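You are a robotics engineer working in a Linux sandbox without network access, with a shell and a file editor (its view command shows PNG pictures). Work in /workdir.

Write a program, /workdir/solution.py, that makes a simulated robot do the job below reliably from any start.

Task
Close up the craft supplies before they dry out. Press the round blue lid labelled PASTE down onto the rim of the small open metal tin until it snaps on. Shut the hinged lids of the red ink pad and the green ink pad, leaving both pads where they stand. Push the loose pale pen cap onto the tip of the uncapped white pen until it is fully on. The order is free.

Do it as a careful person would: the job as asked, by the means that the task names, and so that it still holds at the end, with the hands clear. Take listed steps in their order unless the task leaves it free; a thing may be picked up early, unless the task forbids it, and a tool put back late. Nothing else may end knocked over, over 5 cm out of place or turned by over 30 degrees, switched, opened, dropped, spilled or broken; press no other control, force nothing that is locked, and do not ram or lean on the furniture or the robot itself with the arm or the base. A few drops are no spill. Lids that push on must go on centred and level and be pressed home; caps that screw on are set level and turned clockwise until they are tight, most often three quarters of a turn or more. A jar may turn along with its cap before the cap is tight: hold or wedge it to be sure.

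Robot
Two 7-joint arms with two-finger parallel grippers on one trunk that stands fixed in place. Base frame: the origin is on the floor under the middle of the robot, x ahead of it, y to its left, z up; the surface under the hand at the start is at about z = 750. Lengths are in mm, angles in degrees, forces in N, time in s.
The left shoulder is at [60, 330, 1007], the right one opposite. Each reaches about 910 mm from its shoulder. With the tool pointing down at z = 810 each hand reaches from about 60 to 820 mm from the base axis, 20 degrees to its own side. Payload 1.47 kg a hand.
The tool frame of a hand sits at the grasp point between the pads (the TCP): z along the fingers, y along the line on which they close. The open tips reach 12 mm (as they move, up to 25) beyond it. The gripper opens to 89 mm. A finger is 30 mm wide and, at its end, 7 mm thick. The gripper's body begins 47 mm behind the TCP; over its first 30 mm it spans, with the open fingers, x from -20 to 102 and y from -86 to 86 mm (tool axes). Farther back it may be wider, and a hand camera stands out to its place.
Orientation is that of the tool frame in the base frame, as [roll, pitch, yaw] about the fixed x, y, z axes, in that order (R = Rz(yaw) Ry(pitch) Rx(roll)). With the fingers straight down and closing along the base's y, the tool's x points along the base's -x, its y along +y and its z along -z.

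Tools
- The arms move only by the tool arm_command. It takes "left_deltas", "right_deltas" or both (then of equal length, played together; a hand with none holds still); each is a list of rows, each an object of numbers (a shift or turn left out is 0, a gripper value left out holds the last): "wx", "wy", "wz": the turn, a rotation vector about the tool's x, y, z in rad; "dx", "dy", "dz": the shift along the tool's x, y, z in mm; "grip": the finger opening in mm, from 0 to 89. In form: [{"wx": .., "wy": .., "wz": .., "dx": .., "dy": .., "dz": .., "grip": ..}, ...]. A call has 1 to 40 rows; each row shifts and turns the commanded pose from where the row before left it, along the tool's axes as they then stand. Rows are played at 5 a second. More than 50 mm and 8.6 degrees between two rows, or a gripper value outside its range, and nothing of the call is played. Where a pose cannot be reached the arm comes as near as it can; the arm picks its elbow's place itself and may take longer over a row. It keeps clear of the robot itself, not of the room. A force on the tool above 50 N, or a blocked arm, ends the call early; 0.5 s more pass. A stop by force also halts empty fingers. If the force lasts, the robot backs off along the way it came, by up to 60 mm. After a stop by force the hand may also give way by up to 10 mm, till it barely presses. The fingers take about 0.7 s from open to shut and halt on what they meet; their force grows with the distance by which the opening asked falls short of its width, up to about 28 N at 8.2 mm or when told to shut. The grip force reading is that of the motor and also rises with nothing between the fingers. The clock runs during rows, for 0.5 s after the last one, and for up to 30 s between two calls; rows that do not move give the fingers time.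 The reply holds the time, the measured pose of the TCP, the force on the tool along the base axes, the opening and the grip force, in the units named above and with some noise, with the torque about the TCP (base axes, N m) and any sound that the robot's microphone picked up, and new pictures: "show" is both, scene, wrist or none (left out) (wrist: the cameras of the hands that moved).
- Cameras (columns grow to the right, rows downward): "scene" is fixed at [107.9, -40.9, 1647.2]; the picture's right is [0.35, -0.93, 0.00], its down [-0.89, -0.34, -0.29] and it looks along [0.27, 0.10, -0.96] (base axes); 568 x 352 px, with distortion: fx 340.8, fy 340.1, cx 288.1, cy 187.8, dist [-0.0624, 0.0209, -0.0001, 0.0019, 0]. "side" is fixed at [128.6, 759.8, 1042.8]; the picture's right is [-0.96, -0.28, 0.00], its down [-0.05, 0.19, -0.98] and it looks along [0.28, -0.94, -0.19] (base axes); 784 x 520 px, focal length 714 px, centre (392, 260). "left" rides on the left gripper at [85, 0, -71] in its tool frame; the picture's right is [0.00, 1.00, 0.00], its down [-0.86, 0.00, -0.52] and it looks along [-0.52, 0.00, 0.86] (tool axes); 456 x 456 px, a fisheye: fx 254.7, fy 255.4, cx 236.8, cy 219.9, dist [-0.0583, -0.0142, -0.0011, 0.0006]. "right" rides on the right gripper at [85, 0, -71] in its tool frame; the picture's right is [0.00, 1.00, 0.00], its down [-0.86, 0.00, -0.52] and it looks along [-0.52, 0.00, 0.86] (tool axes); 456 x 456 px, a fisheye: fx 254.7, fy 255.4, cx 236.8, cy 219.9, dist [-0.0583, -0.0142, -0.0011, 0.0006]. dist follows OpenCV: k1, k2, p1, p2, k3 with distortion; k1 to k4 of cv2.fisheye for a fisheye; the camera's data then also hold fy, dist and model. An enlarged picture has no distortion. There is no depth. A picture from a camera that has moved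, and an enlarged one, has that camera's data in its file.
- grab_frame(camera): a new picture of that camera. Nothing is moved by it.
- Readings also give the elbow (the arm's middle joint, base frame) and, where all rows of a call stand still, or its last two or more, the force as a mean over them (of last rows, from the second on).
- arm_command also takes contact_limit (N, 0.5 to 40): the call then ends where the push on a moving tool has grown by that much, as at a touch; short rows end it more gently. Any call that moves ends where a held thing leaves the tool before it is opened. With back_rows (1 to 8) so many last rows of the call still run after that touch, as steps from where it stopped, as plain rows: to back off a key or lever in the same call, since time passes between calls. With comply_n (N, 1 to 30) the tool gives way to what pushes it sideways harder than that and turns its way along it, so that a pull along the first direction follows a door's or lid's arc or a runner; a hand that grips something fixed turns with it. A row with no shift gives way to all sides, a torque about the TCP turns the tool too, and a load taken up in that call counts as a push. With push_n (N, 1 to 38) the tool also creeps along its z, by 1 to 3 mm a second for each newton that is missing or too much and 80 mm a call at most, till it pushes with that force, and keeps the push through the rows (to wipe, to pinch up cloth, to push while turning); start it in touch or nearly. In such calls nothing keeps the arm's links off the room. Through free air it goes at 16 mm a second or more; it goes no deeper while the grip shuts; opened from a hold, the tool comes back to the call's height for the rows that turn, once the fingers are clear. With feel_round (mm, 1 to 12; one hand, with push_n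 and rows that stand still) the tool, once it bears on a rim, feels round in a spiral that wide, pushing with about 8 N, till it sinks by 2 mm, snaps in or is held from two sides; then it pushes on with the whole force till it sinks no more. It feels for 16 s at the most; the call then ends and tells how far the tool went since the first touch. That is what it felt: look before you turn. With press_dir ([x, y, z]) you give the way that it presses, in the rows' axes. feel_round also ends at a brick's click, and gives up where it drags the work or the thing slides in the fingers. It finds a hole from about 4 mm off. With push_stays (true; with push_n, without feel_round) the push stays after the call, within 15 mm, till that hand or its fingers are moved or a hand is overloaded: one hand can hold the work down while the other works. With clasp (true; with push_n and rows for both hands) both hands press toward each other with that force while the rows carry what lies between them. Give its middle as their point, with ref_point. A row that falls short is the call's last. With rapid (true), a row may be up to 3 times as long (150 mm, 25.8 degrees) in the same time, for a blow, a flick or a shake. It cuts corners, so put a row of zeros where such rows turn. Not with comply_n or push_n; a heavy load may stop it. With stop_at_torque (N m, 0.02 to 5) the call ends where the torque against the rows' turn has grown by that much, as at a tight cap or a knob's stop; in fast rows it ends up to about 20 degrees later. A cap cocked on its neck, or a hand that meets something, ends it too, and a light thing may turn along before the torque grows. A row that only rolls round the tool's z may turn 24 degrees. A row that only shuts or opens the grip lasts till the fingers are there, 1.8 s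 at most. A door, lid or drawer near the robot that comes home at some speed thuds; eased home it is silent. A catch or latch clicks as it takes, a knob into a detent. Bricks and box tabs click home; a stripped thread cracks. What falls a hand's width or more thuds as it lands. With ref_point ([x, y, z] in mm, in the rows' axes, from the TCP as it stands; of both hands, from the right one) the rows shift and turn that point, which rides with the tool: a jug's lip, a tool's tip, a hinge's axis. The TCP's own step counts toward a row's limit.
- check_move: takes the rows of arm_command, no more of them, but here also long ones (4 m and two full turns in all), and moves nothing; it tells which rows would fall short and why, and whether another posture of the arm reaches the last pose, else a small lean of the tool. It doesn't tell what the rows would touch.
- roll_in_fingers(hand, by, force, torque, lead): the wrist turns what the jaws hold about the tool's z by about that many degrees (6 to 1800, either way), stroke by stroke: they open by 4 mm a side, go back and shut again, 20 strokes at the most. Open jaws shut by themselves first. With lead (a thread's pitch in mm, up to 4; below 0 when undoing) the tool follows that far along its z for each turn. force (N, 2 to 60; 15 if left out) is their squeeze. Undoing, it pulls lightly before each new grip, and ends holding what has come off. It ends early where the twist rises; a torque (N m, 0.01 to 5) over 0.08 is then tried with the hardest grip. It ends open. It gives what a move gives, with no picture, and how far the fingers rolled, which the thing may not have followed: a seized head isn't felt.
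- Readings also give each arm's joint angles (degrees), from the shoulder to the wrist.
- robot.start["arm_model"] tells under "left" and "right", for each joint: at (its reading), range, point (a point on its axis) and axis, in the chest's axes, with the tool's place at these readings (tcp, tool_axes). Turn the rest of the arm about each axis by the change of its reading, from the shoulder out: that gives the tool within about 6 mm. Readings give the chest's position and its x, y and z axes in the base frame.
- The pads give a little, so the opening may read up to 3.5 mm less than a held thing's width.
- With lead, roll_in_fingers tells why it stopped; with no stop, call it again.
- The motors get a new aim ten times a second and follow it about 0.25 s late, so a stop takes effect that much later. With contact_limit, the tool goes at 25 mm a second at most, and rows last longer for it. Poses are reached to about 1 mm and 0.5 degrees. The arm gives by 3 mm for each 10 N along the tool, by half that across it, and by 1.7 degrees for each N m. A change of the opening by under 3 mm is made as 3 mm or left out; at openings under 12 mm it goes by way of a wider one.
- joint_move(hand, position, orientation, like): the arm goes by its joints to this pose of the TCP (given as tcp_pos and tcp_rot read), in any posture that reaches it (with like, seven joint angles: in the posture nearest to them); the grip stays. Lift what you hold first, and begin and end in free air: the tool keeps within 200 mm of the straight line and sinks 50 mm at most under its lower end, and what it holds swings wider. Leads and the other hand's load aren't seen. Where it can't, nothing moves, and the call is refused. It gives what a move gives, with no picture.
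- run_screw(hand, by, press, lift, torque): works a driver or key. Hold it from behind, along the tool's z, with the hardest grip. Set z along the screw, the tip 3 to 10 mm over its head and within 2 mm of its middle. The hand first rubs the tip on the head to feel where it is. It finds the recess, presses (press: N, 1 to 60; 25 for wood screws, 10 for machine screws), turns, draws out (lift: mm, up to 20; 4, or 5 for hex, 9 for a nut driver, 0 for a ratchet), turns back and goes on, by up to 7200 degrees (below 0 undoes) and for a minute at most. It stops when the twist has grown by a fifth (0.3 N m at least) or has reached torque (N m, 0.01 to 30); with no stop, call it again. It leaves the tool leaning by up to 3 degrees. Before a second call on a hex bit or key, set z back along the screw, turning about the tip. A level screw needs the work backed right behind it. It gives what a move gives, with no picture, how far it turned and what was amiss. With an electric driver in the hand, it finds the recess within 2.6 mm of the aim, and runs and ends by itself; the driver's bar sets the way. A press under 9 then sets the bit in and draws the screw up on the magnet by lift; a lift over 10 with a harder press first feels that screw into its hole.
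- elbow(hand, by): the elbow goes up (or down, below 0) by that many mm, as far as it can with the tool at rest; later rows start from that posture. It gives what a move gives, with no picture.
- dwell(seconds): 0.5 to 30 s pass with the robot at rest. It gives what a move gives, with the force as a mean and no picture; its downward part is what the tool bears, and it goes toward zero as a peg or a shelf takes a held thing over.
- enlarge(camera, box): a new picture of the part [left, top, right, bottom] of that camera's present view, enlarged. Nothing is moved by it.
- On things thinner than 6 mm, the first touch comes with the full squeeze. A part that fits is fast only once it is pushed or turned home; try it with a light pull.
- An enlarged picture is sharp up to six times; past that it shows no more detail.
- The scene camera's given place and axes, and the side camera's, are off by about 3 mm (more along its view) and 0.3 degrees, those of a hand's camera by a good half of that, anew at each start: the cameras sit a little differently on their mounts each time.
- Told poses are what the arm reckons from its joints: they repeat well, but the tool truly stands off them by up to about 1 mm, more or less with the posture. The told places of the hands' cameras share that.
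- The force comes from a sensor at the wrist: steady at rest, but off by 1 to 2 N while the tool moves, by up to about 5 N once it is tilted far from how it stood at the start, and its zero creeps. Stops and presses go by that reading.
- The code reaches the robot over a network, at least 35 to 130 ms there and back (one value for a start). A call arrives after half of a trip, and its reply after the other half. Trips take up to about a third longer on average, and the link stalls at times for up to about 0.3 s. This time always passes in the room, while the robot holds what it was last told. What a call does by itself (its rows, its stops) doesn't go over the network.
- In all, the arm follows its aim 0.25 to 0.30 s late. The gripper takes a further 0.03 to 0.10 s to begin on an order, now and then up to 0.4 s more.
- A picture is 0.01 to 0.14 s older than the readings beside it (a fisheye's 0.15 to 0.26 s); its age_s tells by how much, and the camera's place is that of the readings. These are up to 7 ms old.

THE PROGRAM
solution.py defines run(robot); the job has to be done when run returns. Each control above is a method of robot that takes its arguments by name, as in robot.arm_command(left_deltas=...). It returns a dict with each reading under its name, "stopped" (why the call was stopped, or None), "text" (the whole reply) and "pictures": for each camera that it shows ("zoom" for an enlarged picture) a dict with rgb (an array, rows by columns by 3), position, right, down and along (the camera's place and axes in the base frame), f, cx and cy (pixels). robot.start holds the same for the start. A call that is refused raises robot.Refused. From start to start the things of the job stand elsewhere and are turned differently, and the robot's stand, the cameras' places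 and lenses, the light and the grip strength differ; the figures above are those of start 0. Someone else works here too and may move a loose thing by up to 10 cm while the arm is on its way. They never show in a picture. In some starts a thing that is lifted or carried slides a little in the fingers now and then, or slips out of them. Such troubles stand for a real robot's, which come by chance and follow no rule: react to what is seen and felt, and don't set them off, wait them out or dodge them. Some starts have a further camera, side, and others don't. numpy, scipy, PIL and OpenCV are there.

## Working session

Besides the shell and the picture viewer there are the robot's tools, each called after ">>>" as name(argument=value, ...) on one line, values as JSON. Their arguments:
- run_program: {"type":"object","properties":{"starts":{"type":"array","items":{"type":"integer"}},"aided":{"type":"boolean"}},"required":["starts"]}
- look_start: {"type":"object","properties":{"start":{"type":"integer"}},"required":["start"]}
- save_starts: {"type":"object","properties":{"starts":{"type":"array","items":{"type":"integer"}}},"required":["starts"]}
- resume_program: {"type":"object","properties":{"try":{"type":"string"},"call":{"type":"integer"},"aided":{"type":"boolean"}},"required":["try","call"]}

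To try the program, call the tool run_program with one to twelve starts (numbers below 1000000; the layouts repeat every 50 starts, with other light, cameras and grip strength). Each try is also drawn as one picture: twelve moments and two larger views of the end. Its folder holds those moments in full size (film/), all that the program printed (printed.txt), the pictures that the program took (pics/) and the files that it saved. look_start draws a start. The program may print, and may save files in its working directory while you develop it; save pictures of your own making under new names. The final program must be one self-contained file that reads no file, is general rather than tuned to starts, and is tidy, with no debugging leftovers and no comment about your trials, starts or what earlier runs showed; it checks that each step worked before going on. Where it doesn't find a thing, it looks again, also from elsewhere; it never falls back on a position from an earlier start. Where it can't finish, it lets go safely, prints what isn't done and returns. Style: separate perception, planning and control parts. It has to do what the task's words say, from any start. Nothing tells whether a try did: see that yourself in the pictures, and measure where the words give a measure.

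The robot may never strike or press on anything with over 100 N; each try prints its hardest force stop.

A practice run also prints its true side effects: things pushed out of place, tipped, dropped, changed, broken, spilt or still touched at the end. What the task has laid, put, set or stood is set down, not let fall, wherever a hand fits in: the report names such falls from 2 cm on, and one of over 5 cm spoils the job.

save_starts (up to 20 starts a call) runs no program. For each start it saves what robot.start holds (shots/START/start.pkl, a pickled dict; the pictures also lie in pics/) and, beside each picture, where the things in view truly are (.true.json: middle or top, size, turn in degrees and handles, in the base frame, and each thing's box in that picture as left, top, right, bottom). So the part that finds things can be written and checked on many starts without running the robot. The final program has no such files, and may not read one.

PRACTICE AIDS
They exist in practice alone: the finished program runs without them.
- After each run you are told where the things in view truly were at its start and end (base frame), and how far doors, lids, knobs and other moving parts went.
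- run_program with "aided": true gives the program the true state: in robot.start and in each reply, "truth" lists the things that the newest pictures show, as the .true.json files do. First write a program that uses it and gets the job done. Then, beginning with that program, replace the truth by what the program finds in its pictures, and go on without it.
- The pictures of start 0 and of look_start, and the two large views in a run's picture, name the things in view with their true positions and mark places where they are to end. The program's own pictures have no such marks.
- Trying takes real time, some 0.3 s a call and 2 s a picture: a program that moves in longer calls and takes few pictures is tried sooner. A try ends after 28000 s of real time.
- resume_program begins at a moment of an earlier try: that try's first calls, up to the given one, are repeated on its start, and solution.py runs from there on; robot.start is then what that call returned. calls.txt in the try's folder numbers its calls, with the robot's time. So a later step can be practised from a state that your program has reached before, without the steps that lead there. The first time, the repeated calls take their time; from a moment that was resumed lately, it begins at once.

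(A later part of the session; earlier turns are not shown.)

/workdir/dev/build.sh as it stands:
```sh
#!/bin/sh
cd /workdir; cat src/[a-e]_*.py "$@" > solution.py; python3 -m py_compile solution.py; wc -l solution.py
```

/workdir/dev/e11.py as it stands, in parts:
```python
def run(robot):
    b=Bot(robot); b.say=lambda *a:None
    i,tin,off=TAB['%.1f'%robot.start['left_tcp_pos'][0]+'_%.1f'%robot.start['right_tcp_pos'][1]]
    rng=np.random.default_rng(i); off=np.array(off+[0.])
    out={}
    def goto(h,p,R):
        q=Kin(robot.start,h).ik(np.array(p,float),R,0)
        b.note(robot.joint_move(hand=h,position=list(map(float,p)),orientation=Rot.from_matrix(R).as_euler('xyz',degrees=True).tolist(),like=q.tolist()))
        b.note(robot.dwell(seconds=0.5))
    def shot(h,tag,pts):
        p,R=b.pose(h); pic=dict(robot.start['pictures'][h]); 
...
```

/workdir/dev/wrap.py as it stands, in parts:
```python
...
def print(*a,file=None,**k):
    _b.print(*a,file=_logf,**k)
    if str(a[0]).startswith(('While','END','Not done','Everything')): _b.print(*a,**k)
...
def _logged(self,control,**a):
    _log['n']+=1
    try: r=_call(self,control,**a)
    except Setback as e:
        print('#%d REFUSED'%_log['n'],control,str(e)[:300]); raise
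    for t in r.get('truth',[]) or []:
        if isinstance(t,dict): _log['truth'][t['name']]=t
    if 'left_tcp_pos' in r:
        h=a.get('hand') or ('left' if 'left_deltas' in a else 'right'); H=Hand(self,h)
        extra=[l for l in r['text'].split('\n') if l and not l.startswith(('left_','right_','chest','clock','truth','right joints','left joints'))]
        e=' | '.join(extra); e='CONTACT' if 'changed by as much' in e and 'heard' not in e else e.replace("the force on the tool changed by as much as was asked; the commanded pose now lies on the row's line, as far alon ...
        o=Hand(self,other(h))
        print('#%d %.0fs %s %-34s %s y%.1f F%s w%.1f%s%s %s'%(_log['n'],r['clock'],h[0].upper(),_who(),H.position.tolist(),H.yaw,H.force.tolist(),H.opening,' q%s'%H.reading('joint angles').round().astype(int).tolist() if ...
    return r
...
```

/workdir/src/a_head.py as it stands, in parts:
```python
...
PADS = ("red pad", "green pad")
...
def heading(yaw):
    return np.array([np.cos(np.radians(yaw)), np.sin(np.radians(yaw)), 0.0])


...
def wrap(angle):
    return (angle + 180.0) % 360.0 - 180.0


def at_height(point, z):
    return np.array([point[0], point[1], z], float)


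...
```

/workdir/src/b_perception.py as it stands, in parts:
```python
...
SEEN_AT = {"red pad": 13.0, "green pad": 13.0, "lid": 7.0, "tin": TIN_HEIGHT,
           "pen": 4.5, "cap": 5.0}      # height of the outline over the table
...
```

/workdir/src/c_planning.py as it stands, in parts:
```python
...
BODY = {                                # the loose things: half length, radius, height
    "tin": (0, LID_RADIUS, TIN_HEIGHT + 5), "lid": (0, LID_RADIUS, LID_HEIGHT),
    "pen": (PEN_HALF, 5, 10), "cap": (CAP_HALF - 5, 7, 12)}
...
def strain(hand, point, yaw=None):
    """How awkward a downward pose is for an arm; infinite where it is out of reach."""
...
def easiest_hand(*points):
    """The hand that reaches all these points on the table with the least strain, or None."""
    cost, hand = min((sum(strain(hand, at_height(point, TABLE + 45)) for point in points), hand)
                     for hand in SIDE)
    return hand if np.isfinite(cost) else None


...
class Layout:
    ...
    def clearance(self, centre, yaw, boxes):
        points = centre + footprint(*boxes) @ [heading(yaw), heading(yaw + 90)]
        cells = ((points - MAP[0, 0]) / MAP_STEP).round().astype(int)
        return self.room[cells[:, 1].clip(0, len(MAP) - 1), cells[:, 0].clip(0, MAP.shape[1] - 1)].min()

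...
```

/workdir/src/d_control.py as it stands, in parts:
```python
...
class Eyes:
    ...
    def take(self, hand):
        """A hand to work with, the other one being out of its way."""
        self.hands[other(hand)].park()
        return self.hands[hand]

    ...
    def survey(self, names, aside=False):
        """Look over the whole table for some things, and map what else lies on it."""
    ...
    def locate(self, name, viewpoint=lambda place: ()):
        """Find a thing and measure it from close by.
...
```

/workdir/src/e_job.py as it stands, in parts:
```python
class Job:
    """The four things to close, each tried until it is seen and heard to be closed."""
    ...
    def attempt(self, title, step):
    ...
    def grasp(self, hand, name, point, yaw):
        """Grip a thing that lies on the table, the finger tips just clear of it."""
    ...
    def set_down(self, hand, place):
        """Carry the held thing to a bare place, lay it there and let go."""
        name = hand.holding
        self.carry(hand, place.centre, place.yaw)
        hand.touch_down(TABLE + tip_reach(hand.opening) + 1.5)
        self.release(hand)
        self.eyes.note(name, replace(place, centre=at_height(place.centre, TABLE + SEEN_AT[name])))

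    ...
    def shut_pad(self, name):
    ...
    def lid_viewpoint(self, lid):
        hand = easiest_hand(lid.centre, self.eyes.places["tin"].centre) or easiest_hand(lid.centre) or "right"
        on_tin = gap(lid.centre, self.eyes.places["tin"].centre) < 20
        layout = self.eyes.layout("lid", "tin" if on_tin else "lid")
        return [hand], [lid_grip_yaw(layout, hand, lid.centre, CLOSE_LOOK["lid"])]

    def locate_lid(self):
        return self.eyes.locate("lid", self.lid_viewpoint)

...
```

```bash
cd /workdir && for s in 2 4 6 8 9 11 12 14; do echo "== $s"; grep -E "MEASURE (pen|cap|tin)|HELD|AIMOFF" runs/025_start$s/log.txt | cut -c1-175 | sed -e 's/ o0 / /; s/ n\[0.0, 0.0\]//; s/ tNone//'; done | head -90
```

```text
== 2
   v063 MEASURE tin [624.0, -36.0, 772.0] -> [624.5, -34.6, 772.0] y0.0 s1.00 ov0  T[624.0, -34.0, 761.0] y-171.0 t0
   v077 MEASURE tin [625.0, -35.0, 772.0] -> [624.7, -35.0, 772.0] y0.0 s1.00 ov0  T[624.0, -34.0, 761.0] y-171.0 t0
   v079 HELD [624.9, -35.3, 793.1] [624.7, -35.5, 793.8] y0.0 s0.93 ov0 n[0.3, -0.0]  T[624.0, -35.0, 789.0] y-100.0 t0
   v081 HELD [624.7, -34.1, 785.0] [624.5, -34.3, 785.7] y0.0 s0.91 ov0 n[0.2, -0.1]  T[624.0, -33.0, 781.0] y-100.0 t0
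   v117 MEASURE pen [441.0, 9.0, 754.0] -> [445.8, 7.3, 754.5] y-11.4 s0.71 ov0  T[446.0, 7.0, 754.0] y-102.0 t90
   v122 MEASURE pen [446.0, 7.0, 754.0] -> [444.6, 7.6, 754.5] y-11.4 s0.65 ov0  T[446.0, 7.0, 754.0] y-102.0 t90
   v126 MEASURE cap [369.0, -146.0, 755.0] -> [370.5, -146.0, 755.0] y90.0 s0.71 ov0  T[371.0, -145.0, 755.0] y-180.0 t90
   v144 MEASURE pen [445.0, 8.0, 754.0] -> [447.1, 7.1, 754.5] y-11.6 s0.91 ov0  T[446.0, 7.0, 754.0] y-102.0 t90
   v186 MEASURE pen [445.0, 8.0, 754.0] -> [435.0, 1.4, 754.5] y-10.4 s0.69 ov43  T[436.0, 1.0, 755.0] y79.0 t90
== 4
   v062 MEASURE tin [440.0, 78.0, 772.0] -> [440.3, 78.3, 772.0] y0.0 s0.78 ov0  T[439.0, 79.0, 761.0] y78.0 t0
   v076 MEASURE tin [440.0, 78.0, 772.0] -> [439.1, 78.6, 772.0] y0.0 s0.98 ov0  T[439.0, 79.0, 761.0] y78.0 t0
   v078 HELD [438.2, 78.4, 792.5] [437.8, 79.3, 792.2] y0.0 s0.83 ov0 n[-0.4, -0.5]  T[438.0, 79.0, 788.0] y-100.0 t0
   v080 HELD [440.4, 77.9, 786.8] [440.0, 78.9, 786.4] y0.0 s0.87 ov0 n[-0.3, -0.1]  T[440.0, 79.0, 782.0] y-100.0 t0
   v110 MEASURE pen [440.0, 9.0, 754.0] -> [445.0, 7.4, 754.5] y-11.4 s0.71 ov0  T[446.0, 7.0, 754.0] y-102.0 t90
   v115 MEASURE pen [445.0, 7.0, 754.0] -> [445.4, 7.7, 754.5] y-11.2 s0.60 ov0  T[446.0, 7.0, 754.0] y-102.0 t90
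   v119 MEASURE cap [369.0, -146.0, 755.0] -> [370.0, -146.0, 755.0] y90.0 s0.72 ov0  T[371.0, -145.0, 755.0] y-180.0 t90
   v137 MEASURE pen [445.0, 8.0, 754.0] -> [446.4, 7.3, 754.5] y-11.4 s0.88 ov0  T[446.0, 7.0, 754.0] y-102.0 t90
   v179 MEASURE pen [445.0, 8.0, 754.0] -> [436.2, -0.0, 754.5] y-10.8 s0.67 ov43  T[438.0, 0.0, 755.0] y79.0 t90
== 6
   v061 MEASURE tin [680.0, -82.0, 772.0] -> [679.5, -82.2, 772.0] y0.0 s1.00 ov0  T[679.0, -83.0, 761.0] y141.0 t0
   v075 MEASURE tin [679.0, -82.0, 772.0] -> [679.3, -82.2, 772.0] y0.0 s0.93 ov0  T[679.0, -83.0, 761.0] y141.0 t0
   v077 HELD [678.4, -82.3, 793.0] [678.0, -82.5, 793.7] y0.0 s0.93 ov0 n[-0.0, -0.2]  T[678.0, -83.0, 788.0] y-110.0 t0
   v079 HELD [680.4, -81.7, 785.5] [679.8, -82.0, 786.3] y0.0 s0.93 ov0 n[-0.3, -0.4]  T[680.0, -83.0, 780.0] y-110.0 t0
   v113 MEASURE pen [441.0, -40.0, 754.0] -> [445.6, -42.2, 754.5] y-11.2 s0.76 ov0  T[446.0, -43.0, 754.0] y-102.0 t90
   v118 MEASURE pen [446.0, -42.0, 754.0] -> [446.0, -41.7, 754.5] y-11.4 s0.72 ov0  T[446.0, -43.0, 754.0] y-102.0 t90
   v122 MEASURE cap [372.0, -194.0, 755.0] -> [370.2, -195.5, 755.0] y90.0 s0.71 ov0  T[371.0, -195.0, 755.0] y-180.0 t90
   v138 MEASURE pen [446.0, -42.0, 754.0] -> [444.6, -41.1, 754.5] y-11.6 s0.71 ov0  T[446.0, -43.0, 754.0] y-102.0 t90
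   v140 MEASURE cap [480.0, -118.0, 755.0] -> None  T[433.0, -166.0, 754.0] y-101.0 t90
   v146 MEASURE cap [434.0, -166.0, 755.0] -> [434.2, -164.4, 755.0] y170.0 s0.62 ov0  T[433.0, -166.0, 754.0] y-101.0 t90
   v163 MEASURE pen [445.0, -41.0, 754.0] -> [446.2, -42.5, 754.5] y-11.4 s0.90 ov0  T[446.0, -43.0, 754.0] y-102.0 t90
   v203 MEASURE pen [445.0, -41.0, 754.0] -> [441.2, -33.7, 754.5] y-12.2 s0.72 ov43  T[442.0, -35.0, 755.0] y-102.0 t90
== 8
   v062 MEASURE tin [603.0, 64.0, 772.0] -> [602.1, 63.7, 772.0] y0.0 s1.00 ov0  T[602.0, 64.0, 761.0] y-138.0 t0
   v075 MEASURE tin [602.0, 64.0, 772.0] -> [602.0, 64.1, 772.0] y0.0 s1.00 ov0  T[602.0, 64.0, 761.0] y-138.0 t0
   v077 HELD [601.8, 63.5, 792.9] [602.0, 63.3, 793.1] y0.0 s0.98 ov0 n[0.2, -0.1]  T[602.0, 63.0, 788.0] y-90.0 t0
   v079 HELD [602.1, 65.0, 785.2] [602.2, 64.9, 785.5] y0.0 s0.96 ov0 n[0.1, 0.2]  T[602.0, 64.0, 781.0] y-90.0 t0
   v111 MEASURE pen [442.0, 9.0, 754.0] -> [444.9, 8.2, 754.5] y-11.6 s0.75 ov0  T[446.0, 7.0, 754.0] y-102.0 t90
   v116 MEASURE pen [445.0, 8.0, 754.0] -> [444.5, 8.1, 754.5] y-11.4 s0.63 ov0  T[446.0, 7.0, 754.0] y-102.0 t90
   v120 MEASURE cap [369.0, -146.0, 755.0] -> [370.0, -145.8, 755.0] y90.0 s0.73 ov0  T[371.0, -145.0, 755.0] y-180.0 t90
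   v138 MEASURE pen [444.0, 8.0, 754.0] -> [446.4, 7.4, 754.5] y-11.6 s0.90 ov0  T[446.0, 7.0, 754.0] y-102.0 t90
   v179 MEASURE pen [444.0, 8.0, 754.0] -> [435.8, 0.5, 754.5] y-10.6 s0.75 ov43  T[437.0, 0.0, 755.0] y79.0 t90
== 9
   v061 MEASURE tin [546.0, 152.0, 772.0] -> [545.4, 152.2, 772.0] y0.0 s1.00 ov0  T[545.0, 152.0, 761.0] y1.0 t0
   v075 MEASURE tin [545.0, 152.0, 772.0] -> [545.3, 151.8, 772.0] y0.0 s0.88 ov0  T[545.0, 152.0, 761.0] y1.0 t0
   v077 HELD [545.6, 151.0, 792.8] [545.2, 151.7, 792.4] y0.0 s0.92 ov0 n[-0.0, -0.0]  T[545.0, 151.0, 787.0] y-80.0 t0
   v079 HELD [545.5, 151.3, 786.0] [545.0, 152.1, 785.5] y0.0 s0.94 ov0 n[0.0, -0.1]  T[545.0, 152.0, 781.0] y-80.0 t0
   AIMOFF [-0.1 -1.5 -0.1] 0.1
   v113 MEASURE pen [492.0, 60.0, 754.0] -> [495.1, 57.1, 754.5] y-11.4 s0.78 ov0  T[496.0, 57.0, 754.0] y-102.0 t90
   v118 MEASURE pen [495.0, 57.0, 754.0] -> [495.6, 58.4, 754.5] y-11.4 s0.68 ov0  T[496.0, 57.0, 754.0] y-102.0 t90
   v122 MEASURE cap [420.0, -94.0, 755.0] -> [420.2, -94.8, 755.0] y90.0 s0.72 ov0  T[421.0, -95.0, 755.0] y-180.0 t90
   v140 MEASURE pen [496.0, 58.0, 754.0] -> [496.0, 57.2, 754.5] y-11.4 s0.88 ov0  T[496.0, 57.0, 754.0] y-102.0 t90
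   v182 MEASURE pen [496.0, 58.0, 754.0] -> [486.4, 53.3, 754.5] y-10.6 s0.73 ov43  T[488.0, 52.0, 755.0] y78.0 t90
== 11
   v060 MEASURE tin [628.0, 14.0, 772.0] -> [627.1, 13.5, 772.0] y0.0 s1.00 ov0  T[627.0, 13.0, 761.0] y147.0 t0
   v074 MEASURE tin [627.0, 14.0, 772.0] -> [627.1, 14.1, 772.0] y0.0 s0.88 ov0  T[627.0, 13.0, 761.0] y147.0 t0
   v076 HELD [626.5, 14.0, 792.7] [626.4, 14.2, 793.3] y0.0 s0.94 ov0 n[0.5, 0.1]  T[627.0, 13.0, 789.0] y-60.0 t0
   v078 HELD [628.0, 13.1, 785.7] [627.8, 13.4, 786.3] y0.0 s0.94 ov0 n[0.3, 0.4]  T[628.0, 13.0, 782.0] y-60.0 t0
   v080 HELD [627.2, 14.8, 785.3] [627.0, 15.1, 785.9] y0.0 s0.91 ov0 n[0.3, 0.4]  T[627.0, 14.0, 781.0] y-60.0 t0
   v116 MEASURE pen [489.0, 9.0, 754.0] -> [495.6, 7.8, 754.5] y-11.2 s0.79 ov0  T[496.0, 7.0, 754.0] y-102.0 t90
   v121 MEASURE pen [496.0, 8.0, 754.0] -> [494.5, 7.9, 754.5] y-11.8 s0.62 ov0  T[496.0, 7.0, 754.0] y-102.0 t90
   v144 MEASURE pen [494.0, 8.0, 754.0] -> [495.3, 7.6, 754.5] y-28.0 s0.76 ov0  T[496.0, 7.0, 754.0] y-118.0 t90
   v148 MEASURE cap [420.0, -147.0, 755.0] -> [420.0, -145.8, 755.0] y90.0 s0.74 ov0  T[421.0, -145.0, 755.0] y-180.0 t90
   v167 MEASURE pen [495.0, 8.0, 754.0] -> [497.1, 7.6, 754.5] y-27.4 s0.92 ov0  T[496.0, 7.0, 754.0] y-118.0 t90
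   v209 MEASURE pen [495.0, 8.0, 754.0] -> [487.0, 6.2, 754.5] y-27.8 s0.74 ov43  T[488.0, 6.0, 755.0] y62.0 t90
   AIMOFF [0.4 1.3 0.7] 0.2
== 12
   v063 MEASURE tin [632.0, -52.0, 772.0] -> [630.0, -50.0, 772.0] y0.0 s1.00 ov0  T[630.0, -51.0, 761.0] y64.0 t0
   v077 MEASURE tin [630.0, -50.0, 772.0] -> [630.7, -51.8, 772.0] y0.0 s0.98 ov0  T[630.0, -51.0, 761.0] y64.0 t0
   v079 HELD [630.9, -51.8, 792.7] [630.6, -52.0, 793.2] y0.0 s0.94 ov0 n[0.1, -0.1]  T[631.0, -52.0, 789.0] y-100.0 t0
   v081 HELD [630.8, -51.8, 785.1] [630.4, -52.2, 785.5] y0.0 s0.92 ov0 n[0.1, -0.3]  T[631.0, -52.0, 781.0] y-100.0 t0
   v114 MEASURE pen [438.0, 10.0, 754.0] -> [445.8, 7.2, 754.5] y-11.6 s0.75 ov0  T[446.0, 7.0, 754.0] y-102.0 t90
   v119 MEASURE pen [446.0, 7.0, 754.0] -> [444.6, 8.6, 754.5] y-11.8 s0.69 ov0  T[446.0, 7.0, 754.0] y-102.0 t90
   v123 MEASURE cap [369.0, -144.0, 755.0] -> [369.8, -145.0, 755.0] y90.0 s0.69 ov0  T[371.0, -145.0, 755.0] y-180.0 t90
   v141 MEASURE pen [445.0, 9.0, 754.0] -> [447.1, 7.1, 754.5] y-11.4 s0.87 ov0  T[446.0, 7.0, 754.0] y-102.0 t90
   v186 MEASURE pen [445.0, 9.0, 754.0] -> [433.5, 7.1, 754.5] y-11.0 s0.75 ov43  T[435.0, 6.0, 755.0] y-100.0 t90
== 14
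   v061 MEASURE tin [663.0, -24.0, 772.0] -> [661.1, -23.6, 772.0] y0.0 s1.00 ov0  T[661.0, -23.0, 761.0] y98.0 t0
   v075 MEASURE tin [661.0, -24.0, 772.0] -> [661.2, -23.6, 772.0] y0.0 s1.00 ov0  T[661.0, -23.0, 761.0] y98.0 t0
   v077 HELD [661.2, -23.8, 793.0] [661.4, -23.7, 793.6] y0.0 s0.93 ov0 n[0.1, 0.0]  T[662.0, -23.0, 789.0] y-100.0 t0
   v079 HELD [660.9, -23.9, 785.8] [661.0, -23.9, 786.4] y0.0 s0.94 ov0 n[0.0, -0.1]  T[661.0, -23.0, 782.0] y-100.0 t0
   v115 MEASURE pen [438.0, 9.0, 754.0] -> [446.4, 6.5, 754.5] y-11.4 s0.80 ov0  T[446.0, 7.0, 754.0] y-102.0 t90
   v120 MEASURE pen [446.0, 7.0, 754.0] -> [444.6, 7.5, 754.5] y-11.4 s0.77 ov0  T[446.0, 7.0, 754.0] y-102.0 t90
   v124 MEASURE cap [369.0, -144.0, 755.0] -> [370.2, -146.2, 755.0] y90.0 s0.70 ov0  T[371.0, -145.0, 755.0] y-180.0 t90
   v142 MEASURE pen [445.0, 8.0, 754.0] -> [447.4, 6.4, 754.5] y-11.4 s0.91 ov0  T[446.0, 7.0, 754.0] y-102.0 t90
   AIMOFF [-1.6 -0.6 -0.4] 0.2
   v184 MEASURE pen [445.0, 8.0, 754.0] -> [433.5, 0.5, 754.5] y-9.6 s0.72 ov44  T[434.0, 1.0, 755.0] y79.0 t90
```

```bash
cd /workdir && cat > dev/e31.py <<'EOF'

# ---- experiment: scramble the loose things, then do the job from stale beliefs
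import copy as _copy
def _run(robot):
    job=Job(robot); eyes=job.eyes
    rng=np.random.default_rng(int(abs(robot.start['left_tcp_pos'][0])*10+abs(robot.start['right_tcp_pos'][2])*1000))
    job.attempt("looking", lambda: eyes.survey(list(SEEN_AT)))
    for n in PADS:
        p=eyes.places[n]; eyes.places[n]=replace(p,centre=p.centre+rng.uniform(40,100)*heading(rng.uniform(0,360)))
    ok=[job.attempt(n, lambda: job.shut_pad(n)) for n in PADS]
    stale=(dict(eyes.places),eyes.clutter.copy(),_copy.deepcopy(eyes.leads))
    for name in rng.permutation(['cap','pen','lid']).tolist():
        def scramble():
            place=eyes.locate(name) if name!='lid' else job.locate_lid()
            layout=eyes.layout(name)
            yaw0=place.yaw if name!='lid' else job.lid_viewpoint(place)[1][0]
            box=((-36,36,36),(-15,15,52)) if name=='lid' else ((-BODY[name][0]-6,BODY[name][0]+6,6),(-15,15,19))
            for _ in range(3000):
                site=replace(place,centre=place.centre+rng.uniform(40,100)*heading(rng.uniform(0,360)),yaw=wrap(yaw0+rng.uniform(-70,70)))
                if layout.clearance(site.centre,site.yaw,box)>=5 and easiest_hand(place.centre,site.centre) and site.centre[0]>300: break
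            hand=eyes.take(easiest_hand(place.centre,site.centre))
            flip=min((0,180),key=lambda f: strain(hand.name,at_height(place.centre,795),yaw0+f)+strain(hand.name,at_height(site.centre,795),site.yaw+f))
            job.grasp(hand,name,place.centre,yaw0+flip)
            job.set_down(hand,replace(site,yaw=site.yaw+flip))
            print('END scrambled',name,place.centre.round().tolist(),'->',site.centre.round().tolist(),round(site.yaw) if name!='lid' else '')
        job.attempt('scrambling '+name,scramble)
    eyes.places,eyes.clutter,eyes.leads=stale
    p=eyes.places['tin']; eyes.places['tin']=replace(p,centre=p.centre+rng.uniform(40,100)*heading(rng.uniform(0,360)))
    print('   ==== JOB')
    ok+=[job.attempt('tin',job.close_tin),job.attempt('pen',job.cap_pen)]
    for h in job.hands.values(): job.attempt('park',h.park)
    print('END ok',ok)
EOF
dev/build.sh dev/wrap.py dev/e31.py
```

```text
1515 solution.py
```

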